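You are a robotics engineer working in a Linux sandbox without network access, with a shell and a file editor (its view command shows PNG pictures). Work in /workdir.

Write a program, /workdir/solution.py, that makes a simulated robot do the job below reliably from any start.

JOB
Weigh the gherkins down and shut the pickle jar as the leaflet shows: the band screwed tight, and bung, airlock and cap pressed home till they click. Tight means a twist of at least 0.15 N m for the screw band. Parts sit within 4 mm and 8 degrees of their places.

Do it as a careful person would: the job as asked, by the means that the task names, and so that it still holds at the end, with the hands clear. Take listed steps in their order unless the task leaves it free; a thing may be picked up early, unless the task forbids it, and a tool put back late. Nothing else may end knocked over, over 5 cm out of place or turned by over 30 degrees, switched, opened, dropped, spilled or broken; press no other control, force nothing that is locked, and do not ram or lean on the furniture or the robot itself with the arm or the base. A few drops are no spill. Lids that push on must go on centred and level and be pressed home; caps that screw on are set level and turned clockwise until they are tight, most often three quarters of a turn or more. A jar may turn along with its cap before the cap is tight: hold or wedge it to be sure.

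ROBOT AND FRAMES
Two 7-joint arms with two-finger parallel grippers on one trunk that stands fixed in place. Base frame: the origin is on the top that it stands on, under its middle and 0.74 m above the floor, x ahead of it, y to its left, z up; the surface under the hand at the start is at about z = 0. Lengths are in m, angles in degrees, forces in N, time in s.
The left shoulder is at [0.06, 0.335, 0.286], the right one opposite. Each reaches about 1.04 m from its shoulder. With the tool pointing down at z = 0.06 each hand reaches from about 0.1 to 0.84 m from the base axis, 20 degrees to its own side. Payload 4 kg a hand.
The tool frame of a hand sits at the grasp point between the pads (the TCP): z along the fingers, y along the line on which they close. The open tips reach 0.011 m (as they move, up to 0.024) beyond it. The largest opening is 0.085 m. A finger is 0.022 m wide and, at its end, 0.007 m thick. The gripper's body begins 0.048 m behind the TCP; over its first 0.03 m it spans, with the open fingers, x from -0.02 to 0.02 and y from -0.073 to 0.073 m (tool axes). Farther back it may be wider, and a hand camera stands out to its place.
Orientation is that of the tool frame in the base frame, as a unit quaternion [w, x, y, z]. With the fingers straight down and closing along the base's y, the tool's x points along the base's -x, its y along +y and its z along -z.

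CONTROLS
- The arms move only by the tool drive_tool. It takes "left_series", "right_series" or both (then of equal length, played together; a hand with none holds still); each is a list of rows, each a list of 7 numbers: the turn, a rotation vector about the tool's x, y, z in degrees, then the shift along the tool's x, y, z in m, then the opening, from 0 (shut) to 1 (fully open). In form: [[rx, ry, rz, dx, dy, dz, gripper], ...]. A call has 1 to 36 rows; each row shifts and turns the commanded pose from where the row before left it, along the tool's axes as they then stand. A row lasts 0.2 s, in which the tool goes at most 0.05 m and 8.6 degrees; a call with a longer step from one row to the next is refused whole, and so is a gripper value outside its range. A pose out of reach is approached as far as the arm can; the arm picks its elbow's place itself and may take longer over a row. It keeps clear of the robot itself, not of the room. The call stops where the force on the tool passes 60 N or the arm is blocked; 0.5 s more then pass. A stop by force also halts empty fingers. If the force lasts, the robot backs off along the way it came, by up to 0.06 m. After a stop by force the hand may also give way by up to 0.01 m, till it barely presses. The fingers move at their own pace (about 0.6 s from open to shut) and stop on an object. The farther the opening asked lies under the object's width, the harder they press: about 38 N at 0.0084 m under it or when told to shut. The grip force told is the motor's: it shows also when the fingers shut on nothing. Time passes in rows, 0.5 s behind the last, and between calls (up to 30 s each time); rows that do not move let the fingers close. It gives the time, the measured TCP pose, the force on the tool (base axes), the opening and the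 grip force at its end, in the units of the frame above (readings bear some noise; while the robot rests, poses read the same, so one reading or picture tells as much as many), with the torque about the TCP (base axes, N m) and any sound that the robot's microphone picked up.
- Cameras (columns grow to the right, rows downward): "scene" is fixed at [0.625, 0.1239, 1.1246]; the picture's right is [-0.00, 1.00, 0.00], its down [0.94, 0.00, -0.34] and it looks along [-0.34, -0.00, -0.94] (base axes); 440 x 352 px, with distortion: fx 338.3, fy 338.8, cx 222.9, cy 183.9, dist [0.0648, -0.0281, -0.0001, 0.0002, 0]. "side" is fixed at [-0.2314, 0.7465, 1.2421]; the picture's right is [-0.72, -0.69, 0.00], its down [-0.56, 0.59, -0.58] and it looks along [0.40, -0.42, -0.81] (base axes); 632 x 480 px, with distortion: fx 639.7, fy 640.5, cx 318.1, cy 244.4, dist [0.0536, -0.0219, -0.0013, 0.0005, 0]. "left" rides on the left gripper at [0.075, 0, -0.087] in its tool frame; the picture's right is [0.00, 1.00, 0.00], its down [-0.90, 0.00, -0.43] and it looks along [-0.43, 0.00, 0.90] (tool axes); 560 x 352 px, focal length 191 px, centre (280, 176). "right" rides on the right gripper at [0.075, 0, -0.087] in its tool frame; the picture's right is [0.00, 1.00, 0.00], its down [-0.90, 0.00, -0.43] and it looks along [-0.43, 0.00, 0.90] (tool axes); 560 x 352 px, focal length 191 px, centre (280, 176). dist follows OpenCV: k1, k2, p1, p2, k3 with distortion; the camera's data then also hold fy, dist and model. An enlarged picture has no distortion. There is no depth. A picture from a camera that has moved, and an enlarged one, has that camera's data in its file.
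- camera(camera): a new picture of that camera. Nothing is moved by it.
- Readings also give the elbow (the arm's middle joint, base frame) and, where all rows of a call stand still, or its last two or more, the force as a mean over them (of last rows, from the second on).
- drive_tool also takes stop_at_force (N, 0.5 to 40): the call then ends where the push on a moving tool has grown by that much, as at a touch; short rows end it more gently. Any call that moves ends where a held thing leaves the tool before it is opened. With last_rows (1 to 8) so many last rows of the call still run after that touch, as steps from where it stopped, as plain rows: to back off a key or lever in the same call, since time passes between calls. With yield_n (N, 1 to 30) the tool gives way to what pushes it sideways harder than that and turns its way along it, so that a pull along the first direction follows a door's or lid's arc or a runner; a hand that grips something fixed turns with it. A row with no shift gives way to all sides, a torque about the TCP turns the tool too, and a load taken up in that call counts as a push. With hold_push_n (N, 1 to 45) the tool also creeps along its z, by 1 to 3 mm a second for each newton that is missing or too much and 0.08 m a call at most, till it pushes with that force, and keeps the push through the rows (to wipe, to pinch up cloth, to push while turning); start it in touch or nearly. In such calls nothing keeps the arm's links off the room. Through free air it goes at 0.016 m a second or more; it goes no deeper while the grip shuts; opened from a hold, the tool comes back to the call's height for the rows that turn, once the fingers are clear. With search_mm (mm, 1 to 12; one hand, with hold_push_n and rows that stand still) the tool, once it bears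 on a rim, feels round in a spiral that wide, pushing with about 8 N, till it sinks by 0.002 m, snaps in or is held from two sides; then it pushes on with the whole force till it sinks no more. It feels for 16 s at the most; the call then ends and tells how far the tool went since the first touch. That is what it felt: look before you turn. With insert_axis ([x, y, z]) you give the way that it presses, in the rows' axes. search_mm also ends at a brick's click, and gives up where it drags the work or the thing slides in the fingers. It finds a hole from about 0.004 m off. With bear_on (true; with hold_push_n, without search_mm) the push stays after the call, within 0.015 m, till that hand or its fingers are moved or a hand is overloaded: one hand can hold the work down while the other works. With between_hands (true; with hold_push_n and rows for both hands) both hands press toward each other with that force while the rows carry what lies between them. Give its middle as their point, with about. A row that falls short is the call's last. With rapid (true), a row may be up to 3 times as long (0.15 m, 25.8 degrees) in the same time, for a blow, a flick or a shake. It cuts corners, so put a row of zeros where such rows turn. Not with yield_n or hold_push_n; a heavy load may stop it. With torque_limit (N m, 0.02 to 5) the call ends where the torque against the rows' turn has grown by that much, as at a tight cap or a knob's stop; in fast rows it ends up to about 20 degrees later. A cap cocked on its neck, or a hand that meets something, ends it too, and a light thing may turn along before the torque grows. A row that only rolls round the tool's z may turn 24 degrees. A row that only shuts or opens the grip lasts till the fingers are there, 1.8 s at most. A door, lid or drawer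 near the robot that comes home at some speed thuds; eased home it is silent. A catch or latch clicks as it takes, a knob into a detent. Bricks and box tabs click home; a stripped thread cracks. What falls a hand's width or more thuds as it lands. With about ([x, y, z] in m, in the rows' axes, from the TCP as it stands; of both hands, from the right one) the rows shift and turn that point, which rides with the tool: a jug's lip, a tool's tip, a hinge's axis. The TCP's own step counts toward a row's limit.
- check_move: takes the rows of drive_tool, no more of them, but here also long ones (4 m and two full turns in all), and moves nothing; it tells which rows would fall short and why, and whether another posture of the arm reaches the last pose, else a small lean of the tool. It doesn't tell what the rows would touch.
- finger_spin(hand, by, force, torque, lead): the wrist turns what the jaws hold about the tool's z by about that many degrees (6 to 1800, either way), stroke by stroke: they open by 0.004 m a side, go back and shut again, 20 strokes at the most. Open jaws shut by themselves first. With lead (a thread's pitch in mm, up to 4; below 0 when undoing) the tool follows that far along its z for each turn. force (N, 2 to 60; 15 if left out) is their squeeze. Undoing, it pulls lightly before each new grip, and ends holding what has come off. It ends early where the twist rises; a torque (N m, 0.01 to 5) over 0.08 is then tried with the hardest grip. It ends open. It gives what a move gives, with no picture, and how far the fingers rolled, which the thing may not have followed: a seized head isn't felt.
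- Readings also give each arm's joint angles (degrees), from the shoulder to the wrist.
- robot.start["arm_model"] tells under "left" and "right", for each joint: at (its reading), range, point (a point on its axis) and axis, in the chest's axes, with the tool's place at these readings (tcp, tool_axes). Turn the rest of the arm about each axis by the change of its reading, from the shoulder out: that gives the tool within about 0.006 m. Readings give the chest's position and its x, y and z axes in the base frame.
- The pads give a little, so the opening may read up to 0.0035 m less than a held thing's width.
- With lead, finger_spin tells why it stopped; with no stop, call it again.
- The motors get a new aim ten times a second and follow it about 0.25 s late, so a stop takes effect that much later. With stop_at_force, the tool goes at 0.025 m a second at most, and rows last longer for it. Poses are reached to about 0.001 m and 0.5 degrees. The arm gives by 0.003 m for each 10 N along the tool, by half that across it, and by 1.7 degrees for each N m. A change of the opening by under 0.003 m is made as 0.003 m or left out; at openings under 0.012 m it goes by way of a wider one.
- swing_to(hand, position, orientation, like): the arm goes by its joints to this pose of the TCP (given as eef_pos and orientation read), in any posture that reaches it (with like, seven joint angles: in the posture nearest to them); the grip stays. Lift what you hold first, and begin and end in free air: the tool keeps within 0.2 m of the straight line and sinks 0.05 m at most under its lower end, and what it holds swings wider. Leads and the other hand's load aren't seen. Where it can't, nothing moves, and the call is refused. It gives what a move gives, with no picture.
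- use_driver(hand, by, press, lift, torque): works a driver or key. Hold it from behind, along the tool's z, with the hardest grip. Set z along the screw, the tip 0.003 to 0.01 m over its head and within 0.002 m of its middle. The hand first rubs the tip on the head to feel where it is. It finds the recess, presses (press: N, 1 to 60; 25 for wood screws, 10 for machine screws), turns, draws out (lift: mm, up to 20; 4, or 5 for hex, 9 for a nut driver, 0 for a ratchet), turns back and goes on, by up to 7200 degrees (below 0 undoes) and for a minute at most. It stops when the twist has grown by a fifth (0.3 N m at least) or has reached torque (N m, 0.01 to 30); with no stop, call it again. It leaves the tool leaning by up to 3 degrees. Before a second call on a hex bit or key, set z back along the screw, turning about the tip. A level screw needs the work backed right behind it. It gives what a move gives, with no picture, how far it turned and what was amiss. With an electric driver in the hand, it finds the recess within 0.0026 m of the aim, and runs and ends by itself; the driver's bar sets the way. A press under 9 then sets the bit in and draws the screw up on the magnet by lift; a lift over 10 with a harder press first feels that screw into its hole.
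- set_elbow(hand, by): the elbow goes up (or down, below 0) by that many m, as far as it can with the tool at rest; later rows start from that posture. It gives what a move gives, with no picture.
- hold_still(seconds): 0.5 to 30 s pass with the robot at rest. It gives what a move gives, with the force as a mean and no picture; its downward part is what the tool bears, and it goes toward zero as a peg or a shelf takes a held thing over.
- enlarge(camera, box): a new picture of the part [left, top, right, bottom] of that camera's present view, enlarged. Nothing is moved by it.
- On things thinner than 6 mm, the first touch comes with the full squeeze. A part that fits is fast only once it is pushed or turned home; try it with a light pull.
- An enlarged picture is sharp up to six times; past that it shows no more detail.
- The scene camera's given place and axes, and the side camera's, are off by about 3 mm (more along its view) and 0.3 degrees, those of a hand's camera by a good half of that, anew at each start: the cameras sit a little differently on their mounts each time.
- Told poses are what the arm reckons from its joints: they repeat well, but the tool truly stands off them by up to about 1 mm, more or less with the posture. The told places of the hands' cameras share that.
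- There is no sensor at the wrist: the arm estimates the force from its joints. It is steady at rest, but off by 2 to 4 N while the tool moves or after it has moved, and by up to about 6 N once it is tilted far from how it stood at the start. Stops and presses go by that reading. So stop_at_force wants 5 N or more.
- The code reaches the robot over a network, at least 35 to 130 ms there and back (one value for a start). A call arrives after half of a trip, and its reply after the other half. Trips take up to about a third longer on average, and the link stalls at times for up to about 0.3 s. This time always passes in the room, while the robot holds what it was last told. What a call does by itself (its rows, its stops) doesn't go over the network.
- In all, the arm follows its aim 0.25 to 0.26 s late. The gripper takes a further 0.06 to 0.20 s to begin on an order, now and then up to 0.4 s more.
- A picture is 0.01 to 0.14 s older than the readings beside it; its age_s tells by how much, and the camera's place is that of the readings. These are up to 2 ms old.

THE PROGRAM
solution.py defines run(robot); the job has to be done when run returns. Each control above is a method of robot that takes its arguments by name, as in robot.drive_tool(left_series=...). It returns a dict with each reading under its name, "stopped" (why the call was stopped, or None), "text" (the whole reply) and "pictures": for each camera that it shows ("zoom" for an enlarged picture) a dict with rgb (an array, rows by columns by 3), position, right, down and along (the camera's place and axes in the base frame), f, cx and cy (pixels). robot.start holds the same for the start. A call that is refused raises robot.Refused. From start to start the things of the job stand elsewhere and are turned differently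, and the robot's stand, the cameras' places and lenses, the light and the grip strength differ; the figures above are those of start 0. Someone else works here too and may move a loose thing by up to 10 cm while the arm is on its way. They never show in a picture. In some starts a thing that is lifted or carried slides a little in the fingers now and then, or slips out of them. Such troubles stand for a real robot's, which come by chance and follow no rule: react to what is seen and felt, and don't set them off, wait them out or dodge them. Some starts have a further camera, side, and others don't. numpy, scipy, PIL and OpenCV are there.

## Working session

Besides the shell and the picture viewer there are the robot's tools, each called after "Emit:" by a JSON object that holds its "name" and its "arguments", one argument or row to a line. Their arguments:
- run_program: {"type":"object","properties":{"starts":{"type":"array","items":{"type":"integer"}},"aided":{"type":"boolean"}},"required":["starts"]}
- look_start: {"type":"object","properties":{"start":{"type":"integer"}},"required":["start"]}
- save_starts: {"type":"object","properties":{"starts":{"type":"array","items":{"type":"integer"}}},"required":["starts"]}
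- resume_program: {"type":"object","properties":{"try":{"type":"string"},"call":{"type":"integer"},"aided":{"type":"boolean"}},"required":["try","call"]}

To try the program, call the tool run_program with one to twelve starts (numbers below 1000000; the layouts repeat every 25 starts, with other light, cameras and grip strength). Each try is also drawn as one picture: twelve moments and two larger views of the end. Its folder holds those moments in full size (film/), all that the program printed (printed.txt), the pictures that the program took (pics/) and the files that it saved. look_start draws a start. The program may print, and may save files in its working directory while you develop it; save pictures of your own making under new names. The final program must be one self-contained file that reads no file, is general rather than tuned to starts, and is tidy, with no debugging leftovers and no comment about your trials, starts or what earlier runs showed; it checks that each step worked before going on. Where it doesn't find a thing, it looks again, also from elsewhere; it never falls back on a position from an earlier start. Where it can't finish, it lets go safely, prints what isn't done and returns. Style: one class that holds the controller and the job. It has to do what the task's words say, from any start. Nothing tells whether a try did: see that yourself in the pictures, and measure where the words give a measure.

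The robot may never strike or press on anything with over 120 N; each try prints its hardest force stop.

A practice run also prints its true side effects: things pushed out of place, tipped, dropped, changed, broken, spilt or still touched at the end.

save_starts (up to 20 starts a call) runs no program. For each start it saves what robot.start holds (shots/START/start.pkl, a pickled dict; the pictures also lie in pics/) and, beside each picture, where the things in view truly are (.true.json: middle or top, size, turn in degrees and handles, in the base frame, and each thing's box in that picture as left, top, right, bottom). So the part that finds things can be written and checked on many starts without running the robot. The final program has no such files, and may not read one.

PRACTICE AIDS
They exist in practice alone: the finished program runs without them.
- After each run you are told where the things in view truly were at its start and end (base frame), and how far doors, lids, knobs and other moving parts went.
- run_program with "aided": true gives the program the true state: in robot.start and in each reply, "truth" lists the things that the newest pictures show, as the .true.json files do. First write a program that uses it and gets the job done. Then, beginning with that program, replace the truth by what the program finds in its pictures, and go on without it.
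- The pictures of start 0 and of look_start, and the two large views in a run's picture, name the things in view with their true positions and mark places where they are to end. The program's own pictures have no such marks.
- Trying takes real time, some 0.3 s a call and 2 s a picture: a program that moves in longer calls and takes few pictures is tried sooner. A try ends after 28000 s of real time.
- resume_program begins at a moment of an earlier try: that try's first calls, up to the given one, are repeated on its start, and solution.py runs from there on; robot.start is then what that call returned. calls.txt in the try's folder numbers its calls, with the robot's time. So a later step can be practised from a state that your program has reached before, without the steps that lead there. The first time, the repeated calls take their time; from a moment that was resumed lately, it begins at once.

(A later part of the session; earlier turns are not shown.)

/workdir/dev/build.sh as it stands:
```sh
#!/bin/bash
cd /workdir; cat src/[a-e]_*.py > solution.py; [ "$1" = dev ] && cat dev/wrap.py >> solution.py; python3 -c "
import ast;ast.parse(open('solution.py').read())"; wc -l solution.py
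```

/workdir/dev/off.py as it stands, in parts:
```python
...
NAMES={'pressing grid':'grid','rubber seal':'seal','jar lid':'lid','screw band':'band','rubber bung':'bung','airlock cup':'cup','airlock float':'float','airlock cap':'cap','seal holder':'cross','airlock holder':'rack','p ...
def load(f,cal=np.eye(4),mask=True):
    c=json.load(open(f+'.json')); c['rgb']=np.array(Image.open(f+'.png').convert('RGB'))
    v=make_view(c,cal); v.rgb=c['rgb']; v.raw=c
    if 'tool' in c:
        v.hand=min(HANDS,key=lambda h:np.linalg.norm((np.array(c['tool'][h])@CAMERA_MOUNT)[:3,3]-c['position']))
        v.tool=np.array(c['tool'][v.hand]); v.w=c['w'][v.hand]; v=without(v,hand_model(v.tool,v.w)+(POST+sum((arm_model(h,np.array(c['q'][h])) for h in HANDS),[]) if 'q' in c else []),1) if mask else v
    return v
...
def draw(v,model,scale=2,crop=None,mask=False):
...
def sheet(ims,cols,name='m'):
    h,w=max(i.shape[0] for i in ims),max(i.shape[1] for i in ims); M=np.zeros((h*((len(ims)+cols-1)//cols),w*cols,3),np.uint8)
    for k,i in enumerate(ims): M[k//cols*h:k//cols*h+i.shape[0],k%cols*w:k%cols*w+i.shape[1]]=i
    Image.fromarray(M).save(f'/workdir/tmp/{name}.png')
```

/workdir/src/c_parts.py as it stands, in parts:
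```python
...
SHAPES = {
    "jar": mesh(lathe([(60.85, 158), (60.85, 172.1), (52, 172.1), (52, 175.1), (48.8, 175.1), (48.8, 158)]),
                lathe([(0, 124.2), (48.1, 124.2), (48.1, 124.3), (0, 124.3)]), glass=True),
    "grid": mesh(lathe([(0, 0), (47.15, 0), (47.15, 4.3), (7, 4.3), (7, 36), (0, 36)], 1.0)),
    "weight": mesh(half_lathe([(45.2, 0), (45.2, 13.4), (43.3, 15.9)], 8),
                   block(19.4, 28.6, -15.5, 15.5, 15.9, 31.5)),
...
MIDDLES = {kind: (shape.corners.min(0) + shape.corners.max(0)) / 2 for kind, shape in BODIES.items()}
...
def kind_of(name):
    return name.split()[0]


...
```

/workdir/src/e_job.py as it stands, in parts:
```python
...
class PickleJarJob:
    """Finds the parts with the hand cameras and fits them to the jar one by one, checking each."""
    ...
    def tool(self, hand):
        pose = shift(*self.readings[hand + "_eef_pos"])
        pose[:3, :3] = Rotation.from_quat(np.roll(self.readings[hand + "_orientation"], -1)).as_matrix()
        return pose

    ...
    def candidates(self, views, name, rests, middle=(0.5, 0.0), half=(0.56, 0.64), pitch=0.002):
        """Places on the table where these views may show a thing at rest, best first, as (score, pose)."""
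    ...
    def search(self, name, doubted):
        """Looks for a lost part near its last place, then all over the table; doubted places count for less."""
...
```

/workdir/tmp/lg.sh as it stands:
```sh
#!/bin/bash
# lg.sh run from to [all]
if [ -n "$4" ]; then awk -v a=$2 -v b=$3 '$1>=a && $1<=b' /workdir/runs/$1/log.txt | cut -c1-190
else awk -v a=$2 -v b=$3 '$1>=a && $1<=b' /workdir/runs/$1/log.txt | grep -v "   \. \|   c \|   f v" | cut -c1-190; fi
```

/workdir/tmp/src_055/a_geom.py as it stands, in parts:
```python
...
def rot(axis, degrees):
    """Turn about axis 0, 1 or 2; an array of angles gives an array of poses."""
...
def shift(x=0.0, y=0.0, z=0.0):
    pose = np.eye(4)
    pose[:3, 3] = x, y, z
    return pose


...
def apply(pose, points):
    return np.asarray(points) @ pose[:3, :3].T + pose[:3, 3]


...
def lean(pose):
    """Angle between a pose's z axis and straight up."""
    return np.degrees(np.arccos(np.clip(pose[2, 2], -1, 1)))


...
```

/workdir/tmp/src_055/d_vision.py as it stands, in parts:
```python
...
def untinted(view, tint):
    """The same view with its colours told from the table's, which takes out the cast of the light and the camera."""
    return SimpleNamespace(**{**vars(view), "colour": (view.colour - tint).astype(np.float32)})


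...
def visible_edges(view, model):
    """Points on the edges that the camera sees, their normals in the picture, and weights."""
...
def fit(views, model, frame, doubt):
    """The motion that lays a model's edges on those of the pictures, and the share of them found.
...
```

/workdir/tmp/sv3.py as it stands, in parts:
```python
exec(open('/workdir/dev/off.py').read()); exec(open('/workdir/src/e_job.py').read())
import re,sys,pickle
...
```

```bash
cd /workdir && python - <<'E'
import json
d=json.load(open('runs/056_start66/v390.json'))
for t in d['truth']:
    if t['name'] in('rubber bung','jar lid'): print(t)
E
cat > tmp/bs.py <<'E'
import glob,re,os,json,sys,numpy as np
kind=sys.argv[1]; mate=sys.argv[2]
N={'bung':'rubber bung','lid':'jar lid','cup':'airlock cup','cap':'airlock cap'}
for d in sorted(glob.glob('/workdir/runs/04[2-9]*')+glob.glob('/workdir/runs/05[6-9]*')+glob.glob('/workdir/runs/06*')):
    f=d+'/log.txt'
    if not os.path.exists(f): continue
    L=open(f).read().split('\n')
    inl=False
    for i,l in enumerate(L):
        if '{ lower '+kind in l: inl=True
        if '= lower' in l or 'SLIP' in l: inl=False
        if not inl: continue
        if '= measure_hold' in l: v=int(l.split()[0])
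        m=re.search(r'= feel (\w+) -> ([\d.e-]+) \(([-\d.]+),([-\d.]+),([-\d.]+)',l)
        if m:
            j=json.load(open(f'{d}/v{v}.json'))
            if not j.get('truth'): continue
            T={t['name']:t for t in j['truth']}
            if N[kind] not in T or N[mate] not in T: continue
            h=m.group(1); tool=np.array(j['tool'][h])
            mm=re.search(r'\(([-\d.]+),([-\d.]+),([-\d.]+) y(\S+) t([\d.]+)',L[i-1]); now=np.array([float(x) for x in mm.groups()[:3]])
            # the pose before the descent
            k=i-1
            while 'STOP' in L[k]: k-=1
            mm2=re.search(r'\(([-\d.]+),([-\d.]+),([-\d.]+) y(\S+) t([\d.]+)',L[k]); pre=np.array([float(x) for x in mm2.groups()[:3]]) if mm2 else now
            c=np.array(T[N[kind]]['centre'])*1e3-tool[:3,3]*1e3-np.array(T[N[mate]]['centre'])*1e3
            a=(c+now)[:2]; b=(c+pre)[:2]
            s=re.search(r'first touch: (\[.*?\])',L[i+1])
            print(os.path.basename(d)[:11].ljust(11),l.split()[0],h[0],'z',m.group(5),'at',a.round(1),'%.1f'%np.hypot(*a),'pre',b.round(1),'yaw %.0f'%((T[N[kind]]['yaw']-T[N[mate]]['yaw'])%360),'tilt',T[N[kind]]['tilt'],'tool',mm.group(5),s.group(1) if s else '')
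E
python tmp/bs.py bung lid
```

```text
{'name': 'jar lid', 'centre': [0.294, -0.092, 0.18], 'size': [0.122, 0.122, 0.025], 'yaw': -81.0, 'tilt': 0, 'foot_top_z': [0.167, 0.192]}
{'name': 'rubber bung', 'centre': [0.295, -0.091, 0.228], 'size': [0.028, 0.028, 0.022], 'yaw': 23.0, 'tilt': 1, 'foot_top_z': [0.217, 0.24]}
042_start11 411 l z 191.4 at [ 0.2 -0.2] 0.3 pre [ 0.2 -0.4] yaw 167 tilt 1 tool 158.4 [-0.0012, 0.0002, -0.0002]
042_start11 426 l z 191.3 at [ 0.  -0.1] 0.1 pre [0.4 0.6] yaw 168 tilt 1 tool 158.7 [-0.0016, -0.0008, -0.0052]
042_start11 444 l z 191.3 at [0.2 0.3] 0.4 pre [2.3 0.1] yaw 168 tilt 2 tool 159.4 [0.0004, 0.0051, -0.0026]
042_start11 462 l z 195.1 at [2.  5.8] 6.1 pre [2.3 6.3] yaw 138 tilt 1 tool 142.5 
042_start11 478 l z 194.8 at [2.8 5.3] 6.0 pre [3.6 5.4] yaw 138 tilt 2 tool 142.5 [-0.0035, -0.0053, -0.0097]
042_start11 518 l z 179.1 at [-0.1  0.6] 0.6 pre [ 0.  -0.2] yaw 122 tilt 0 tool 179.8 
042_start13 399 l z 188.9 at [0.2 0.2] 0.3 pre [ 1.  -0.1] yaw 274 tilt 0 tool 155.1 [0.0003, -0.0004, -0.0076]
042_start4  435 l z 180.9 at [-1.   0.3] 1.0 pre [-1.8  0.3] yaw 216 tilt 0 tool 179.9 
042_start9  409 l z 179.2 at [ 0.3 -0.6] 0.7 pre [ 1.5 -0.8] yaw 294 tilt 0 tool 174.1 
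043_start26 379 l z 191.4 at [-1.1  1.2] 1.6 pre [-1.3  0.8] yaw 186 tilt 1 tool 179.2 [0.0001, -0.0002, -0.0049]
043_start27 394 r z 190.0 at [ 0.9 -0.1] 0.9 pre [ 0.7 -1. ] yaw 108 tilt 1 tool 179.3 [-0.0027, -0.0022, -0.0054]
043_start28 397 l z 179.1 at [-0.4  0.1] 0.4 pre [-0.4  0.1] yaw 331 tilt 0 tool 170.1 
043_start29 404 l z 191.4 at [-0.3  0. ] 0.3 pre [-0.4  0.4] yaw 101 tilt 0 tool 178.8 [-0.001, -0.0004, -0.0022]
043_start29 420 l z 194.7 at [-2.2  2. ] 3.0 pre [-2.4  2.3] yaw 104 tilt 6 tool 175.7 [0.0044, -0.0014, -0.0024]
043_start29 438 l z 193.9 at [-1.5  1.1] 1.9 pre [-1.9  1.4] yaw 104 tilt 5 tool 175.2 [-0.0016, -0.0004, -0.002]
043_start29 456 l z 192.1 at [-0.8  0.8] 1.1 pre [-0.4  1.9] yaw 104 tilt 0 tool 168.8 [-0.0025, -0.0006, -0.0039]
043_start29 474 l z 184.3 at [-1.2 -0.6] 1.3 pre [-2.4 -1. ] yaw 149 tilt 0 tool 164.3 
043_start31 416 l z 180.3 at [ 0.3 -0.1] 0.3 pre [-0.6  0.2] yaw 298 tilt 0 tool 169.8 
043_start32 397 l z 180.6 at [0.2 0.4] 0.4 pre [0.5 0.5] yaw 158 tilt 0 tool 174.8 
043_start35 408 l z 190.7 at [-0.8 -0.6] 1.0 pre [-0.7  0.4] yaw 172 tilt 1 tool 137.4 [0.0022, -0.0012, -0.0047]
043_start35 423 l z 194.4 at [-5.  -2.8] 5.7 pre [-5.3 -2.9] yaw 172 tilt 1 tool 135.0 [0.0059, 0.0019, -0.0062]
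043_start35 441 l z 194.2 at [-3.8 -3.7] 5.3 pre [-3.6 -3.6] yaw 173 tilt 0 tool 134.9 [0.0044, 0.0022, -0.0059]
043_start35 459 l z 194.5 at [-5.2 -1.5] 5.4 pre [-5.8 -0.9] yaw 172 tilt 1 tool 133.1 [0.0064, 0.0019, -0.0061]
043_start35 477 l z 193.8 at [-5.8 -2.4] 6.3 pre [-5.8 -2.1] yaw 172 tilt 0 tool 132.1 [0.0066, 0.0026, -0.0063]
043_start35 519 r z 188.3 at [0.4 0.4] 0.6 pre [-0.3  0. ] yaw 354 tilt 1 tool 180.0 [0.0004, -0.0013, -0.0048]
043_start36 448 l z 190.8 at [-0.3  1.2] 1.2 pre [-0.5  0.4] yaw 158 tilt 0 tool 179.1 [0.0011, -0.0018, -0.0007]
043_start37 390 l z 181.0 at [0.2 1.1] 1.1 pre [0.5 1.2] yaw 302 tilt 1 tool 170.1 
043_start38 419 r z 187.4 at [0.5 1.1] 1.2 pre [0.3 0.2] yaw 250 tilt 0 tool 179.7 [-0.0001, 0.0006, -0.0039]
043_start40 378 l z 193.9 at [-2.2  2. ] 3.0 pre [-2.2  1.8] yaw 185 tilt 2 tool 173.5 [0.0003, 0.0009, -0.006]
043_start40 396 l z 190.0 at [0.1 1. ] 1.0 pre [-0.1  1. ] yaw 184 tilt 1 tool 167.9 [0.0021, -0.0013, -0.0051]
043_start5  508 l z 195.1 at [-8.2 -0.9] 8.2 pre [-8.4 -1.4] yaw 18 tilt 4 tool 142.2 
043_start5  524 l z 195.2 at [-7.1 -0.5] 7.1 pre [-7.5 -0.4] yaw 19 tilt 2 tool 142.2 
043_start5  540 l z 194.8 at [-5.6 -0.9] 5.7 pre [-5.8 -0.9] yaw 18 tilt 2 tool 142.2 [0.0049, 0.0016, -0.0099]
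044_start25 480 l z 179.3 at [ 0.5 -0.1] 0.5 pre [ 1.  -0.3] yaw 128 tilt 1 tool 179.4 
044_start30 359 l z 181.3 at [-0.6  0.4] 0.7 pre [-0.8  1. ] yaw 28 tilt 0 tool 140.0 
044_start33 428 l z 190.5 at [ 0.3 -0.2] 0.4 pre [ 0.9 -0.9] yaw 12 tilt 0 tool 174.3 [0.0008, 0.0011, -0.0025]
044_start33 446 l z 190.6 at [ 0.8 -1. ] 1.3 pre [ 0.2 -1.3] yaw 12 tilt 1 tool 173.7 [0.0032, -0.0011, -0.004]
044_start33 466 l z 180.3 at [0.8 0.2] 0.8 pre [1.5 0.3] yaw 27 tilt 1 tool 176.8 
044_start34 388 l z 179.6 at [ 0.6 -0.4] 0.7 pre [ 0.6 -0.4] yaw 293 tilt 0 tool 174.4 
044_start39 434 l z 190.5 at [-1.  -0.3] 1.0 pre [-1.1  0.3] yaw 87 tilt 0 tool 160.3 [0.0024, -0.0022, -0.0053]
044_start41 372 l z 190.9 at [ 0.1 -0.2] 0.2 pre [0.5 0.5] yaw 100 tilt 2 tool 157.7 [-0.0012, -0.0019, -0.005]
044_start42 392 l z 190.2 at [-0.6 -0.1] 0.6 pre [-0.2 -0.2] yaw 354 tilt 1 tool 140.6 [0.0008, 0.0001, -0.0051]
044_start43 396 r z 179.9 at [0.1 0.7] 0.7 pre [0.2 0.7] yaw 119 tilt 0 tool 165.3 
044_start44 362 l z 180.3 at [0.2 0.1] 0.2 pre [0.8 0.4] yaw 35 tilt 1 tool 146.2 
044_start52 371 r z 189.9 at [ 0.7 -0.1] 0.7 pre [ 1.2 -0.6] yaw 105 tilt 1 tool 179.0 [0.0007, 0.0019, -0.0054]
044_start54 411 l z 179.4 at [ 0.1 -1.1] 1.1 pre [ 0.4 -1.5] yaw 202 tilt 0 tool 169.6 
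044_start60 468 l z 180.6 at [-0.3  0.4] 0.5 pre [0.  0.8] yaw 148 tilt 0 tool 140.2 
049_start17 378 l z 191.4 at [2.  2.2] 3.0 pre [2.3 2.1] yaw 350 tilt 0 tool 140.7 [0.0029, -0.0051, -0.0007]
049_start17 396 l z 194.4 at [-4.8 -1.9] 5.2 pre [-4.4 -2.1] yaw 2 tilt 1 tool 133.4 [0.0056, 0.0023, -0.0075]
049_start17 414 l z 194.1 at [-4.2 -2.2] 4.7 pre [-4.3 -1.3] yaw 3 tilt 1 tool 133.4 [0.0055, 0.0023, -0.008]
049_start17 432 l z 193.8 at [-2.4 -3.6] 4.3 pre [-2.5 -3.7] yaw 33 tilt 1 tool 132.5 [0.0034, 0.0056, -0.0098]
049_start18 426 r z 180.1 at [0.6 0.2] 0.6 pre [0.9 0.7] yaw 125 tilt 0 tool 164.8 
049_start19 384 l z 181.8 at [ 0.8 -0.3] 0.9 pre [ 0.2 -0.1] yaw 15 tilt 0 tool 150.2 
049_start51 379 l z 189.6 at [-0.1 -0.2] 0.2 pre [-1.8 -0.5] yaw 187 tilt 0 tool 179.4 [0.0013, -0.0013, -0.005]
049_start53 400 l z 180.3 at [-0.1 -1. ] 1.0 pre [-0.4  0.3] yaw 329 tilt 1 tool 169.5 
049_start55 365 l z 190.5 at [0.7 0.5] 0.9 pre [0.7 0.7] yaw 16 tilt 0 tool 140.7 [-0.0009, 0.0008, -0.0005]
049_start55 383 l z 191.0 at [0.3 0. ] 0.3 pre [0.5 1.3] yaw 15 tilt 1 tool 144.6 [0.0007, 0.0008, -0.0031]
049_start55 398 l z 191.1 at [0.3 1.1] 1.1 pre [1.1 1. ] yaw 13 tilt 1 tool 146.7 [0.0028, 0.0016, -0.0006]
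049_start55 416 l z 182.0 at [0.3 1. ] 1.0 pre [-0.1  1.8] yaw 329 tilt 1 tool 160.2 
049_start56 394 l z 180.5 at [-0.3  1.1] 1.1 pre [0.2 1. ] yaw 308 tilt 1 tool 156.6 
049_start58 429 l z 179.8 at [-0.3  0.1] 0.3 pre [-1.  0.] yaw 30 tilt 0 tool 174.3 
049_start59 375 l z 179.3 at [ 1.2 -0.2] 1.2 pre [ 1.2 -0.2] yaw 294 tilt 1 tool 174.0 
049_start61 375 l z 179.9 at [-0.1 -0.1] 0.1 pre [0.1 0. ] yaw 158 tilt 0 tool 179.3 
056_start62 397 l z 179.6 at [0.4 0.6] 0.7 pre [ 0.8 -0.4] yaw 300 tilt 0 tool 169.5 
056_start64 379 l z 189.4 at [ 0.4 -0.3] 0.5 pre [ 0.3 -0.5] yaw 90 tilt 1 tool 159.1 [0.0016, -0.0003, -0.005]
056_start65 445 l z 190.7 at [ 0.4 -0.7] 0.8 pre [0.4 0. ] yaw 189 tilt 1 tool 174.7 [0.0019, -0.0019, -0.0049]
056_start66 378 l z 191.4 at [ 0.7 -0.2] 0.7 pre [0.7 1.2] yaw 105 tilt 0 tool 155.4 [-0.0003, -0.0015, -0.0013]
056_start66 396 l z 191.6 at [0.3 0.4] 0.5 pre [0.7 0.9] yaw 104 tilt 1 tool 156.1 [-0.0015, 0.0013, -0.0019]
056_start66 414 l z 191.9 at [1.1 0.6] 1.3 pre [2.5 0.9] yaw 103 tilt 1 tool 155.6 [-0.0021, 0.0006, -0.0012]
056_start66 429 l z 192.2 at [0.4 2.5] 2.5 pre [-0.1  2.8] yaw 103 tilt 0 tool 156.3 [-0.0015, 0.0035, -0.0045]
056_start66 445 l z 191.8 at [-0.8 -0.2] 0.8 pre [-1.2  0.4] yaw 99 tilt 1 tool 156.2 [0.0006, -0.002, -0.0045]
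056_start66 504 r z 192.0 at [0.5 0.4] 0.6 pre [0.8 1. ] yaw 98 tilt 3 tool 113.8 [0.0003, -0.0027, -0.0061]
056_start66 522 r z 193.8 at [-1.8  3.4] 3.8 pre [-2.3  3.8] yaw 98 tilt 5 tool 120.1 [0.0012, -0.0018, -0.0053]
056_start66 540 r z 193.8 at [0.  3.5] 3.5 pre [-0.1  3.6] yaw 98 tilt 4 tool 117.8 [0.0007, -0.0026, -0.0057]
056_start66 558 r z 193.7 at [-2.3  4.6] 5.1 pre [-2.8  4.9] yaw 98 tilt 2 tool 114.1 [0.0027, -0.0055, -0.0063]
056_start66 576 r z 194.6 at [-1.6  3.2] 3.6 pre [-1.7  2.8] yaw 99 tilt 5 tool 120.2 [0.0021, -0.003, -0.0066]
056_start66 614 r z 190.6 at [-0.7 -0.4] 0.8 pre [-0.3  0.1] yaw 189 tilt 2 tool 175.2 [-0.0014, 0.002, -0.0046]
056_start67 375 l z 190.5 at [0.6 0.3] 0.7 pre [1.2 0.7] yaw 349 tilt 0 tool 140.9 [-0.0007, -0.0008, -0.0086]
056_start68 417 r z 180.6 at [2.3 2.1] 3.1 pre [2.1 1.8] yaw 128 tilt 6 tool 159.4 
056_start69 401 l z 189.6 at [1.7 0. ] 1.7 pre [ 2.1 -0.3] yaw 26 tilt 1 tool 150.4 [-0.0002, -0.0002, -0.0089]
056_start75 374 l z 178.8 at [ 1.  -0.3] 1.0 pre [ 1.  -0.3] yaw 118 tilt 1 tool 179.7 
056_start77 372 r z 190.1 at [-0.5 -0.5] 0.7 pre [-0.8  0.2] yaw 100 tilt 0 tool 179.3 [-0.0006, 0.0021, -0.0042]
056_start82 375 l z 179.3 at [-0.7  0.1] 0.7 pre [ 0.8 -0.3] yaw 143 tilt 1 tool 174.7 
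056_start84 394 l z 179.4 at [0.2 0.3] 0.4 pre [0.3 0.2] yaw 295 tilt 0 tool 174.9 
```

```bash
cd /workdir && python tmp/bs.py cup bung | cut -c1-130; echo; python tmp/bs.py cap cup | cut -c1-130
```

```text
042_start11 573 l z 186.9 at [ 0.2 -0.3] 0.4 pre [ 0.5 -0.2] yaw 238 tilt 1 tool 99.7 
042_start4  485 l z 187.0 at [-1.1  0.2] 1.1 pre [-0.9  0.6] yaw 23 tilt 0 tool 103.1 
042_start9  483 l z 187.7 at [0.4 0.2] 0.4 pre [0.3 0.2] yaw 292 tilt 1 tool 99.7 
043_start26 420 l z 187.9 at [-0.6 -0.2] 0.6 pre [-0.4 -0.5] yaw 307 tilt 1 tool 94.4 
043_start27 436 r z 187.2 at [ 0.6 -0.2] 0.6 pre [ 1.1 -0.5] yaw 68 tilt 1 tool 124.3 
043_start28 465 r z 187.5 at [-0.7 -1.1] 1.3 pre [ 0.4 -1. ] yaw 50 tilt 1 tool 124.8 
043_start29 542 r z 188.9 at [0.3 0.2] 0.4 pre [-0.1  0.4] yaw 80 tilt 0 tool 123.0 
043_start31 469 l z 186.8 at [-0.3  1. ] 1.0 pre [0.3 0.2] yaw 153 tilt 1 tool 124.4 
043_start32 466 l z 187.1 at [-0.7  0.6] 0.9 pre [-0.9  0.3] yaw 189 tilt 0 tool 99.2 
043_start35 558 l z 187.2 at [-0.6  0.3] 0.7 pre [-0.5  0.3] yaw 295 tilt 5 tool 119.7 
043_start36 518 l z 187.0 at [-0.5 -0.1] 0.5 pre [0.1 0.5] yaw 51 tilt 1 tool 99.6 
043_start37 444 r z 200.6 at [ 0.3 -2.1] 2.1 pre [ 0.6 -2.1] yaw 322 tilt 1 tool 99.9 [-0.0004, 0.0013, -0.0147]
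043_start38 462 l z 188.0 at [0.  0.8] 0.8 pre [0.9 1.6] yaw 205 tilt 1 tool 124.6 
043_start40 433 l z 200.3 at [0.2 0.4] 0.4 pre [-0.2 -0.2] yaw 260 tilt 1 tool 125.5 [-0.0006, -0.0002, -0.0137]
043_start5  582 l z 202.2 at [0.7 0.2] 0.7 pre [ 0.4 -0.7] yaw 282 tilt 6 tool 124.4 [-0.0004, -0.0001, -0.0148]
044_start25 535 l z 187.1 at [0.3 0.2] 0.4 pre [ 0.1 -0.5] yaw 273 tilt 5 tool 112.7 
044_start30 415 l z 187.1 at [0.4 0.7] 0.8 pre [1.6 1.3] yaw 287 tilt 2 tool 124.0 
044_start33 519 l z 187.6 at [ 0.8 -0.2] 0.8 pre [1. 0.] yaw 227 tilt 1 tool 129.5 
044_start34 473 r z 187.2 at [ 0.3 -0.5] 0.6 pre [-0.6 -0.3] yaw 35 tilt 5 tool 113.9 
044_start39 495 l z 187.0 at [0.4 0.7] 0.8 pre [0.7 0.7] yaw 9 tilt 3 tool 119.4 
044_start41 410 r z 187.6 at [0.3 0.1] 0.3 pre [-0.1  0.8] yaw 105 tilt 2 tool 124.9 
044_start42 434 l z 201.8 at [0.2 0.1] 0.2 pre [ 0.7 -0.4] yaw 98 tilt 0 tool 98.7 [-0.0009, 0.0009, 0.0002]
044_start43 449 l z 200.5 at [ 0.8 -0.4] 0.9 pre [ 1.9 -0.5] yaw 6 tilt 0 tool 109.3 [-0.0006, -0.0013, -0.0012]
044_start44 432 l z 187.7 at [-0.9  0.5] 1.0 pre [0.2 1.6] yaw 190 tilt 1 tool 125.2 
044_start52 415 r z 186.2 at [-0.4 -1.3] 1.4 pre [-0.9 -1.2] yaw 66 tilt 1 tool 122.8 
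044_start54 463 r z 188.0 at [-0.6 -0.3] 0.7 pre [-0.5 -0.4] yaw 348 tilt 1 tool 125.1 
044_start60 540 l z 187.5 at [-0.9  0.2] 0.9 pre [-1.4  0.2] yaw 185 tilt 1 tool 124.1 
049_start17 486 l z 199.8 at [-0.2  0.5] 0.5 pre [0.  1.4] yaw 92 tilt 1 tool 99.6 [-0.0005, 0.0, -0.0013]
049_start18 481 l z 186.9 at [-0.1 -0.7] 0.7 pre [ 0.4 -0.3] yaw 6 tilt 0 tool 108.8 
049_start19 437 l z 199.7 at [0.7 1.1] 1.3 pre [1.4 1.6] yaw 119 tilt 1 tool 123.5 [-0.0007, 0.0003, -0.0026]
049_start51 419 l z 187.7 at [0. 0.] 0.0 pre [0.2 0.1] yaw 308 tilt 1 tool 94.8 
049_start53 470 r z 186.2 at [-0.5 -1. ] 1.1 pre [-0.5 -1. ] yaw 46 tilt 1 tool 124.0 
049_start55 486 l z 199.7 at [-0.3 -1.3] 1.3 pre [ 0.  -0.2] yaw 20 tilt 4 tool 119.2 [-0.0002, 0.0001, -0.0136]
049_start56 449 l z 188.6 at [ 1.  -0.7] 1.2 pre [1.4 0.4] yaw 155 tilt 2 tool 124.9 
049_start58 484 l z 187.1 at [ 0.1 -0.5] 0.5 pre [-0.6 -0.7] yaw 234 tilt 1 tool 130.0 
049_start61 443 l z 186.7 at [-0.1  0.2] 0.2 pre [0.2 0.5] yaw 49 tilt 1 tool 98.5 
056_start62 452 r z 186.6 at [-0.7  0.7] 1.0 pre [ 0.6 -0.2] yaw 325 tilt 1 tool 99.2 
056_start64 437 l z 186.9 at [ 0.3 -0.2] 0.4 pre [0.6 0. ] yaw 37 tilt 1 tool 124.5 
056_start65 502 l z 187.1 at [-0.6  0.2] 0.6 pre [-0.6  0.7] yaw 265 tilt 4 tool 109.6 
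056_start66 681 l z 188.1 at [-1.4 -0.3] 1.4 pre [-0.9  1.1] yaw 65 tilt 3 tool 120.1 
056_start67 415 l z 187.5 at [0.3 0. ] 0.3 pre [0.9 0.5] yaw 98 tilt 0 tool 99.2 
056_start68 471 l z 186.1 at [-0.1 -0.6] 0.6 pre [-0.6 -0.4] yaw 6 tilt 1 tool 108.5 
056_start69 459 l z 187.2 at [0.3 0. ] 0.3 pre [ 0.7 -0.2] yaw 118 tilt 1 tool 124.6 
056_start75 429 l z 187.3 at [-0.6 -0.8] 1.0 pre [-0.5 -0.4] yaw 272 tilt 4 tool 113.9 
056_start77 412 r z 188.1 at [-0.2 -0.5] 0.5 pre [-0.2 -0.3] yaw 57 tilt 1 tool 124.9 
056_start82 447 l z 188.4 at [ 0.3 -0.2] 0.4 pre [0.9 0.9] yaw 195 tilt 1 tool 99.4 
056_start84 470 r z 188.6 at [0.4 1. ] 1.1 pre [-0.3 -0. ] yaw 21 tilt 2 tool 124.1 

042_start11 671 l z 239.8 at [-0.3 -0.3] 0.4 pre [ 0.2 -0.4] yaw 99 tilt 0 tool 170.4 
042_start4  596 l z 240.7 at [-0.7  0.6] 0.9 pre [-0.6  0.8] yaw 127 tilt 0 tool 135.1 
042_start9  579 l z 240.0 at [ 0.3 -0.1] 0.3 pre [-0.3 -0.9] yaw 85 tilt 0 tool 179.6 
043_start26 496 l z 240.6 at [ 0.4 -0.1] 0.4 pre [ 0. -1.] yaw 254 tilt 0 tool 170.6 
043_start27 511 l z 239.6 at [ 1.1 -0.7] 1.3 pre [ 1.2 -1.2] yaw 189 tilt 0 tool 175.3 
043_start28 539 l z 239.6 at [ 0.1 -0.8] 0.8 pre [-0.1  0.4] yaw 38 tilt 2 tool 178.0 
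043_start29 616 r z 240.0 at [ 0.1 -0.2] 0.2 pre [ 0.1 -0.2] yaw 243 tilt 1 tool 179.3 
043_start31 541 r z 240.1 at [0.2 0.4] 0.4 pre [0. 0.] yaw 65 tilt 0 tool 179.8 
043_start32 541 l z 240.9 at [-0.1 -1.6] 1.6 pre [ 0.5 -0.9] yaw 202 tilt 0 tool 175.7 
043_start35 633 l z 240.7 at [-0.4  0.4] 0.6 pre [-1.   0.1] yaw 299 tilt 0 tool 177.8 
043_start36 593 r z 240.9 at [0.1 0.7] 0.7 pre [0.1 0.8] yaw 339 tilt 0 tool 179.7 
043_start37 522 l z 240.0 at [-0.2  0.1] 0.2 pre [-0.2  0.1] yaw 30 tilt 0 tool 179.8 
043_start38 538 r z 239.9 at [ 0.2 -0.1] 0.2 pre [ 0.2 -0.1] yaw 245 tilt 0 tool 179.5 
043_start40 507 r z 240.4 at [0.1 0.4] 0.4 pre [ 1.  -0.2] yaw 297 tilt 0 tool 179.7 
043_start5  656 l z 240.1 at [ 0.  -0.3] 0.3 pre [0.6 0. ] yaw 36 tilt 1 tool 169.6 
044_start25 615 l z 239.9 at [ 1.  -0.7] 1.2 pre [ 1.6 -0.9] yaw 95 tilt 1 tool 164.5 
044_start30 489 l z 240.4 at [0.4 1. ] 1.1 pre [0.9 1.3] yaw 43 tilt 0 tool 169.9 
044_start33 596 l z 240.5 at [0.3 0.1] 0.3 pre [0.3 0.1] yaw 158 tilt 0 tool 175.0 
044_start34 549 l z 240.8 at [1.1 0.3] 1.1 pre [0.8 0.4] yaw 5 tilt 0 tool 179.5 
044_start39 570 l z 239.9 at [ 0.6 -0.8] 1.0 pre [ 0.4 -0.4] yaw 64 tilt 0 tool 179.7 
044_start41 487 r z 240.2 at [1.2 1.6] 2.0 pre [1.5 1.6] yaw 210 tilt 0 tool 175.4 
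044_start42 529 l z 240.4 at [0.3 0. ] 0.3 pre [0.8 0. ] yaw 267 tilt 0 tool 169.9 
044_start43 521 l z 239.2 at [ 0.2 -0.7] 0.7 pre [ 0.2 -0.7] yaw 55 tilt 0 tool 175.9 
044_start44 507 l z 244.7 at [ 1.  -0.2] 1.0 pre [1. 0.] yaw 43 tilt 0 tool 159.9 [0.0021, 0.0005, -0.0002]
044_start52 510 l z 240.1 at [-1.   0.7] 1.2 pre [-1.  -0.2] yaw 199 tilt 2 tool 177.5 
044_start54 539 r z 240.4 at [-0.4 -0.2] 0.4 pre [-0.6 -0.8] yaw 243 tilt 0 tool 179.6 
044_start60 617 l z 240.4 at [1.  0.8] 1.3 pre [1.8 0.7] yaw 332 tilt 0 tool 179.9 
049_start17 563 l z 239.9 at [0.7 1.5] 1.7 pre [1.1 2. ] yaw 244 tilt 0 tool 170.4 
049_start18 555 l z 244.7 at [ 1.3 -1.7] 2.1 pre [ 1.6 -1.2] yaw 53 tilt 1 tool 175.1 [-0.0003, 0.0005, -0.0055]
049_start19 515 l z 239.7 at [ 0.5 -0.1] 0.5 pre [1.3 0.8] yaw 6 tilt 0 tool 159.8 
049_start51 510 l z 240.3 at [-0.2 -1. ] 1.0 pre [-1.6 -1.4] yaw 269 tilt 0 tool 170.0 
049_start53 547 l z 240.5 at [-1.5 -0.6] 1.6 pre [-1.7 -0.7] yaw 47 tilt 0 tool 177.9 
049_start55 556 l z 240.0 at [ 1.1 -0.5] 1.2 pre [ 1.4 -0.6] yaw 40 tilt 0 tool 170.0 
049_start56 544 r z 239.4 at [-0.1  0.2] 0.2 pre [-0.1  0.2] yaw 110 tilt 2 tool 178.3 
049_start58 558 l z 240.2 at [1.3 0.6] 1.4 pre [1.  0.8] yaw 159 tilt 0 tool 174.8 
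049_start61 521 r z 240.4 at [ 0.1 -0.1] 0.1 pre [-0.4  0.3] yaw 341 tilt 0 tool 179.7 
056_start62 527 l z 239.8 at [0.7 0.5] 0.9 pre [0.7 0.5] yaw 32 tilt 2 tool 178.2 
056_start64 513 l z 239.9 at [0.2 0.2] 0.3 pre [0.  0.3] yaw 45 tilt 2 tool 177.8 
056_start65 578 r z 239.8 at [1.  0.9] 1.3 pre [1.1 0.4] yaw 295 tilt 0 tool 179.7 
056_start66 758 r z 238.5 at [-0.5 -0.3] 0.6 pre [-0.5 -0.3] yaw 153 tilt 2 tool 176.8 
056_start67 489 l z 240.3 at [ 0.4 -0.4] 0.6 pre [ 0.4 -0.1] yaw 240 tilt 0 tool 170.2 
056_start68 543 l z 239.9 at [ 0.9 -0.5] 1.0 pre [ 1.  -0.5] yaw 56 tilt 0 tool 174.7 
056_start69 533 l z 245.5 at [1.5 0.1] 1.5 pre [ 2.  -0.5] yaw 13 tilt 0 tool 159.8 [-0.0023, -0.0005, -0.0001]
056_start75 507 r z 240.1 at [0.2 0.2] 0.3 pre [0.8 0.5] yaw 55 tilt 0 tool 179.6 
056_start77 488 l z 240.1 at [-0.1 -0.5] 0.5 pre [-0.2 -0.4] yaw 205 tilt 0 tool 175.0 
056_start82 521 l z 240.2 at [ 0.  -0.5] 0.5 pre [ 0.  -0.5] yaw 83 tilt 0 tool 174.8 
056_start84 544 l z 240.3 at [-0.3  1.2] 1.2 pre [-0.2  1.2] yaw 18 tilt 2 tool 177.7 
```

```bash
cd /workdir && for d in runs/04[2-9]* runs/056*; do [ -f $d/log.txt ] && awk -v d=$d '/{ press/{n=$5; c=0; on=1; a=$1} on&&/= close_on/{c++} on&&/= press/{ if(c>0||$NF!="True")print d,a,n,"turns",c,$NF; on=0}' $d/log.txt; done
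```

```text
runs/042_start11 521 bung turns 1 True
runs/042_start4 438 bung turns 1 True
runs/042_start9 412 bung turns 1 True
runs/043_start28 400 bung turns 2 True
runs/043_start29 477 bung turns 2 True
runs/043_start31 419 bung turns 1 True
runs/043_start32 400 bung turns 2 True
runs/043_start32 469 cup turns 0 False
runs/043_start36 453 bung turns 2 True
runs/043_start37 393 bung turns 1 True
runs/044_start25 483 bung turns 1 True
runs/044_start30 362 bung turns 1 True
runs/044_start33 469 bung turns 1 True
runs/044_start34 391 bung turns 1 True
runs/044_start43 399 bung turns 1 True
runs/044_start44 365 bung turns 1 True
runs/044_start54 414 bung turns 1 True
runs/044_start60 471 bung turns 2 True
runs/049_start17 437 bung turns 1 True
runs/049_start18 429 bung turns 1 True
runs/049_start19 387 bung turns 1 True
runs/049_start53 403 bung turns 2 True
runs/049_start55 419 bung turns 2 True
runs/049_start56 397 bung turns 1 True
runs/049_start58 432 bung turns 1 True
runs/049_start59 378 bung turns 1 True
runs/049_start61 378 bung turns 2 True
runs/056_start62 400 bung turns 1 True
runs/056_start68 420 bung turns 1 True
runs/056_start69 406 bung turns 1 True
runs/056_start75 377 bung turns 1 True
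runs/056_start82 378 bung turns 2 True
runs/056_start84 397 bung turns 1 True
```

```bash
cd /workdir && cat dev/off.py dev/exp.sh tmp/ov.py; tmp/lg.sh 042_start12 126 150; tmp/lg.sh 056_start63 88 140 a | grep -v "   \. "; python - <<'E'
from PIL import Image
import glob
a=Image.open('/workdir/runs/056_start63/v99.png'); print(a.size)
E
```

```text
for _f in('a_geom','b_mesh','c_parts','d_vision'): exec(open(f'/workdir/src/{_f}.py').read())
import json,glob,time,os
from PIL import Image
np.set_printoptions(precision=2,suppress=True,linewidth=170)
NAMES={'pressing grid':'grid','rubber seal':'seal','jar lid':'lid','screw band':'band','rubber bung':'bung','airlock cup':'cup','airlock float':'float','airlock cap':'cap','seal holder':'cross','airlock holder':'rack','pickle jar':'jar','leaflet':'leaflet','marble weight':'weight'}
def load(f,cal=np.eye(4),mask=True):
    c=json.load(open(f+'.json')); c['rgb']=np.array(Image.open(f+'.png').convert('RGB'))
    v=make_view(c,cal); v.rgb=c['rgb']; v.raw=c
    if 'tool' in c:
        v.hand=min(HANDS,key=lambda h:np.linalg.norm((np.array(c['tool'][h])@CAMERA_MOUNT)[:3,3]-c['position']))
        v.tool=np.array(c['tool'][v.hand]); v.w=c['w'][v.hand]; v=without(v,hand_model(v.tool,v.w)+(POST+sum((arm_model(h,np.array(c['q'][h])) for h in HANDS),[]) if 'q' in c else []),1) if mask else v
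    return v
def true_pose(t):
    k=NAMES[t['name']]; P=shift(*t['centre'][:2],max(0,t['foot_top_z'][0]))@rot(2,t['yaw'])
    return k,(P@shift(x=-0.0265) if k=='weight' else P)
def draw(v,model,scale=2,crop=None,mask=False):
    im=cv2.resize(v.rgb,None,fx=scale,fy=scale,interpolation=cv2.INTER_CUBIC)
    P,n,w=visible_edges(v,model); uv=(project(v,P)+0.5)*scale-0.5
    for u,a in zip(uv,w): cv2.circle(im,(int(u[0]*16),int(u[1]*16)),12,(255,0,255) if a==1 else (0,255,255),-1,cv2.LINE_AA,4)
    if mask:
        c,_=cv2.findContours(cv2.resize(1-v.clear,None,fx=scale,fy=scale).astype(np.uint8),cv2.RETR_LIST,1); cv2.drawContours(im,c,-1,(255,255,0))
    if crop and len(uv):
        c=((uv.min(0)+uv.max(0))/2).astype(int); x=int(np.clip(c[0]-crop[0]//2,0,im.shape[1]-crop[0])); y=int(np.clip(c[1]-crop[1]//2,0,im.shape[0]-crop[1])); im=im[y:y+crop[1],x:x+crop[0]]
    return im
def sheet(ims,cols,name='m'):
    h,w=max(i.shape[0] for i in ims),max(i.shape[1] for i in ims); M=np.zeros((h*((len(ims)+cols-1)//cols),w*cols,3),np.uint8)
    for k,i in enumerate(ims): M[k//cols*h:k//cols*h+i.shape[0],k%cols*w:k%cols*w+i.shape[1]]=i
    Image.fromarray(M).save(f'/workdir/tmp/{name}.png')
#!/bin/bash
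# exp.sh statefile [experiment.py] : dev build that restores a saved job state; without experiment it goes on with the job
cd /workdir; dev/build.sh dev >/dev/null
python3 - "$1" >> solution.py <<'P'
import sys,base64,re
print("STATE=%r"%base64.b64encode(open(sys.argv[1],'rb').read()))
print('''
import base64
def restore(robot):
    j=J(robot); vars(j).update(pickle.loads(base64.b64decode(STATE))); D.job=j
    for k in [k for k in j.readings if 0]: pass
    return j
def truth(j,*ks,cam='scene'):
    r=j.robot.camera(camera=cam); D.n+=1
    for t in r['truth']:
        if NAMES[t['name']] in ks: print('  T',NAMES[t['name']],t['centre'],t['yaw'],t['tilt'],t['foot_top_z'])
def run(robot):
    job=restore(robot)
    def work():
        for name in STEPS:
            if name in job.done: continue
            if name not in job.built: job.fit_part(name)
            if name=='band': job.tighten()
            job.done.append(name)
    job.work=work
    try: job.run()
    except Exception: traceback.print_exc(file=_log); print(traceback.format_exc()[-500:])
    L('END',job.done,'t',job.readings['t'],'cpu',time.process_time()-D.t0)
''')
P
[ -n "$2" ] && cat "$2" >> solution.py; python3 -c "import ast;ast.parse(open('solution.py').read())"
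# usage: ov.py run cols scale n1 n2 ... : overlays held + built models
exec(open('/workdir/dev/off.py').read())
import sys
run=sys.argv[1]; cols=int(sys.argv[2]); sc=float(sys.argv[3]); ims=[]
for n in sys.argv[4:]:
    raw=n.endswith('r'); n=n.rstrip('r')
    c=json.load(open(f'/workdir/runs/{run}/v{n}.json'))
    v=load(f'/workdir/runs/{run}/v{n}',np.array(c['cal']))
    m=[]
    if c['held']: m=[(SHAPES[kind_of(c['held'][0])],v.tool@np.array(c['held'][1]))]
    else: m=[(SHAPES[kind_of(k)],np.array(p)) for k,p in c['built'].items() if k in('lid','band','bung','cup','cap') or 'lid' not in c['built']]
    im=cv2.resize(v.rgb,None,fx=sc,fy=sc,interpolation=cv2.INTER_CUBIC) if raw else draw(v,m,sc)
    cv2.putText(im,n,(4,16),0,0.6,(255,255,0),2); ims.append(im)
sheet(ims,cols)
 126    = sight -> True (340.8,-100.8,0.0 y0 t0.0)T(340,-100,88 f0 y-90 t0)
 128    SLIP swing_to the weight 2 slipped out of the hand ['(376.0,-53.5,266.4 y-178 t179.5)', '(227.9,-334.9,516.9 y-45 t160.3)']
 128   { recover weight 2
 129    { search weight 2 .
 135    = search weight 2 -> None (469.1,-39.4,0.0 y-164 t0.0)
 135   = recover weight 2 -> False 
 135   { pick weight 2
 135    = plan weight 2 -> None 
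 140    = measure right weight 2 -> False (469.1,-39.4,0.0 y-164 t0.0)T(341,-72,146 f130 y93 t0) T(448,-42,12 f-12 y-160 t132)
 140    { search weight 2 .
  89        f v89 [1.0, 0.4, 0.4, 0.4, 0.6, 0.7] su 0.73 [ 0.4 -0.   0.5  0.1 -0.1 -0.3]
  89        f v89 [0.4, 0.4, 4.0, 0.4, 1.0, 0.7] su 0.78 [ 0.  -0.   1.   0.1  0.1 -0.4]
  89        f v89 [5.0, 0.4, 5.0, 0.6, 8.0, 1.0] su 0.78 [ 0.  -0.   1.1  0.1  0.1 -0.4]
  89    = measure_hold -> None weight 1(409.8,465.7,29.0 y175 t0.1)T(384,468,46 f30 y175 t0) T(202,392,16 f0 y-68 t0)
  89   = pick weight 1 -> True 
  89   { lower weight 1
  90    SLIP swing_to the weight 1 slipped out of the hand ['(414.8,288.4,190.6 y-49 t175.2)', '(227.5,-334.9,516.8 y2 t160.0)']
  90   { recover weight 1
  90    { search weight 1 .
  95        c weight 1 [(0.28, [402.0, 277.0]), (0.18, [384.0, 266.0])]
  95    = search weight 1 -> None (402.3,277.3,0.0 y71 t0.0)
  95   = recover weight 1 -> False 
  95   { pick weight 1
  95    = plan weight 1 -> (6.796,left,34) 
  99        f v99 [4.0, 4.0, 0.5, 0.3, 0.3, 7.0] su 0.25 [-1.9 -3.8 -0.1 -0.   0.  11.2]
  99        c weight 1 [(0.36, [400.0, 265.0]), (0.1, [401.0, 257.0])]
  99        f v99 [4.0, 4.0, 0.5, 0.3, 0.3, 7.0] su 0.38 [-1.7 -0.6  0.1 -0.   0.1  2.6]
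  99        f v99 [4.0, 4.0, 0.5, 0.3, 0.3, 7.0] su 0.37 [ 0.9  2.4 -0.  -0.   0.   1.2]
  99    = measure left weight 1 -> False (402.3,277.3,0.0 y71 t0.0)T(402,298,23 f-5 y82 t45) T(202,392,16 f0 y-68 t0)
  99    { search weight 1 .
 104        c weight 1 [(0.33, [398.0, 270.0])]
 137        c weight 1 [(0.28, [402.0, 275.0]), (0.18, [386.0, 264.0])]
 137    = search weight 1 -> None (385.6,264.3,0.0 y125 t0.0)
 137    { search weight 1 .
(560, 352)
```

```bash
cd /workdir && python - <<'E'
exec(open('/workdir/dev/off.py').read())
ims=[np.array(Image.open(f).convert('RGB')) for f in ['runs/056_start63/v99.png','runs/056_start63/v199.png','runs/042_start12/v140.png','runs/042_start12/v134.png']]
sheet(ims,2)
E
```

```text
(no output)
```

View /workdir/tmp/m.png

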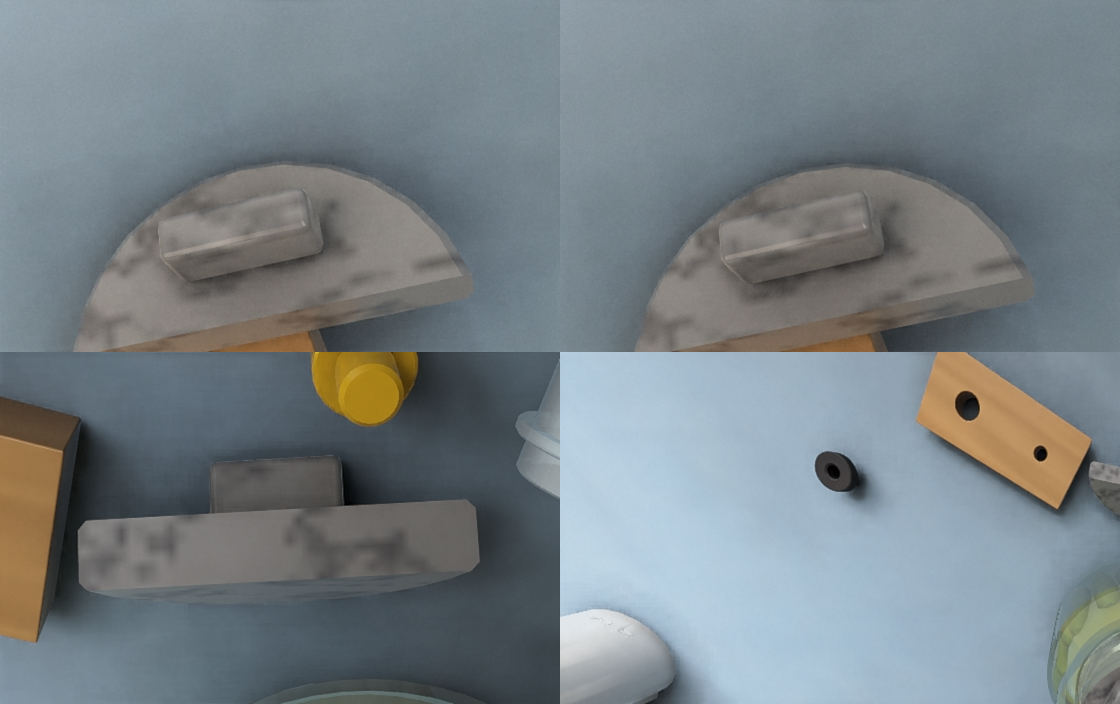

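```bash
cd /workdir && cat > tmp/tb.py <<'E'
import sys
exec(open('/workdir/dev/off.py').read())
exec(open('/workdir/src/e_job.py').read())
def tipped2(kind, angle, side=0):
    pose = rot(1, angle) @ rot(2, side) @ shift(*-MIDDLES[kind])
    return shift(z=-apply(pose, SHAPES[kind].corners)[:, 2].min()) @ pose
def tumbles(kind):
    sides = {"weight": range(0, 360, 45), "band": range(0, 180, 45)}.get(kind, [0])
    poses = [tipped2(kind, angle, side) for angle in (20, 45, 70, 90, 110, 135, 160) for side in sides]+[tipped2(kind,0),tipped2(kind,180)]
    return [(pose, apply(pose, MIDDLES[kind])[2], 360) for pose in poses]
ims=[]
for a in sys.argv[1:]:
    run,n,name=a.split(':'); name=name.replace('_',' '); kind=kind_of(name)
    c=json.load(open(f'/workdir/runs/{run}/v{n}.json'))
    v=load(f'/workdir/runs/{run}/v{n}',np.array(c['cal']))
    w=np.exp(v.colour[...,:2]); 
    tint=np.array([*np.median(v.colour[...,:2].reshape(-1,2),0),0]) if run<'05' else None
    if tint is None:
        import pickle
        st=sorted(glob.glob(f'/workdir/runs/{run}/state*.pkl'))[0]; tint=pickle.load(open(st,'rb'))['tint'][c['camera']]
    v=untinted(v,tint)
    j=PickleJarJob.__new__(PickleJarJob); j.loose={k:np.array(p) for k,p in c['loose'].items()}; j.built={k:np.array(p) for k,p in c['built'].items()}
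    middle=apply(j.loose[name],MIDDLES[kind]); t0=time.time()
    G=j.candidates([v],name,tumbles(kind),middle,(0.09,0.09),0.0015); t1=time.time()
    out=[]
    for sc,g in G[:14]:
        pose=g
        for doubt in((4,4,8,10,10,10),(2,2,4,4,4,4)):
            frame=shift(*(apply(pose,MIDDLES[kind])-v.pose[:3,3]))@v.pose
            m,su=fit([v],[(SHAPES[kind],pose)],frame,doubt); pose=m@pose
        merit=su**2*visible_edges(v,[(SHAPES[kind],pose)])[2].sum()
        out.append((merit,su,pose))
        print(' %.2f lean0 %.0f -> su %.2f merit %.0f'%(sc,lean(g),su,merit),apply(pose,MIDDLES[kind])*1e3,'lean %.0f low %.1f'%(lean(pose),apply(pose,SHAPES[kind].corners)[:,2].min()*1e3))
    print(a,t1-t0,time.time()-t1,[(t['centre'],t['tilt']) for t in c['truth'] if NAMES[t['name']]==kind])
    ims.append(draw(v,[(SHAPES[kind],max(out,key=itemgetter(0))[2])],1))
sheet(ims,2)
E
python tmp/tb.py 056_start63:99:weight_1 042_start12:140:weight_2
```

```text
 0.38 lean0 20 -> su 0.75 merit 218 [402.23 297.14  23.22] lean 46 low -1.1
 0.33 lean0 160 -> su 0.78 merit 127 [400.74 290.1   12.41] lean 160 low -5.6
 0.33 lean0 160 -> su 0.51 merit 72 [405.65 292.74   6.6 ] lean 159 low -12.8
 0.32 lean0 160 -> su 0.84 merit 147 [400.54 289.7   12.34] lean 158 low -5.9
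 0.32 lean0 160 -> su 0.82 merit 140 [400.58 289.79  12.18] lean 158 low -6.2
 0.32 lean0 160 -> su 0.80 merit 128 [402.14 289.59  11.68] lean 163 low -4.4
 0.31 lean0 160 -> su 0.67 merit 110 [403.96 294.62  14.89] lean 162 low -4.8
 0.31 lean0 20 -> su 0.62 merit 142 [402.2  295.65  28.77] lean 26 low 6.5
 0.31 lean0 135 -> su 0.90 merit 190 [400.17 282.05   4.84] lean 134 low -8.1
 0.31 lean0 160 -> su 0.78 merit 123 [402.07 289.54  11.45] lean 163 low -4.7
 0.31 lean0 20 -> su 0.54 merit 110 [401.67 281.71   6.26] lean 27 low -22.0
 0.31 lean0 180 -> su 0.78 merit 124 [402.23 289.63  11.98] lean 163 low -3.7
 0.31 lean0 20 -> su 0.58 merit 121 [404.35 295.02  27.98] lean 27 low 5.0
 0.31 lean0 110 -> su 0.53 merit 99 [412.68 287.22  18.88] lean 101 low 0.9
056_start63:99:weight_1 12.04124927520752 0.8515658378601074 [([0.402, 0.298, 0.023], 45), ([0.202, 0.392, 0.016], 0)]
 0.36 lean0 110 -> su 0.59 merit 103 [454.57 -41.44  14.08] lean 118 low -3.1
 0.31 lean0 135 -> su 0.71 merit 162 [451.84 -42.46  13.7 ] lean 125 low -0.1
 0.30 lean0 110 -> su 0.84 merit 207 [452.46 -42.19  12.92] lean 123 low -1.5
 0.28 lean0 135 -> su 0.61 merit 111 [454.16 -41.58  15.43] lean 122 low -1.2
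 0.27 lean0 160 -> su 0.36 merit 40 [458.26 -42.28  15.44] lean 160 low -2.9
 0.26 lean0 135 -> su 0.63 merit 117 [451.52 -41.76  12.83] lean 124 low -1.2
 0.26 lean0 90 -> su 0.81 merit 195 [451.97 -41.89  12.2 ] lean 122 low -2.2
 0.26 lean0 45 -> su 0.71 merit 171 [438.46 -46.61  24.28] lean 48 low -0.1
 0.26 lean0 70 -> su 0.52 merit 79 [443.34 -48.47  23.02] lean 62 low -5.7
 0.25 lean0 160 -> su 0.43 merit 60 [461.67 -36.42  18.1 ] lean 145 low -1.4
 0.24 lean0 135 -> su 0.68 merit 143 [455.34 -42.86  18.86] lean 124 low 4.1
 0.23 lean0 180 -> su 0.44 merit 53 [463.63 -39.96  14.38] lean 169 low -3.8
 0.23 lean0 160 -> su 0.44 merit 63 [462.24 -38.29  17.98] lean 145 low -2.0
 0.23 lean0 20 -> su 0.38 merit 56 [457.64 -49.05  17.98] lean 7 low -3.6
042_start12:140:weight_2 13.136986017227173 0.8549923896789551 [([0.341, -0.072, 0.146], 0), ([0.448, -0.042, 0.012], 132)]
```

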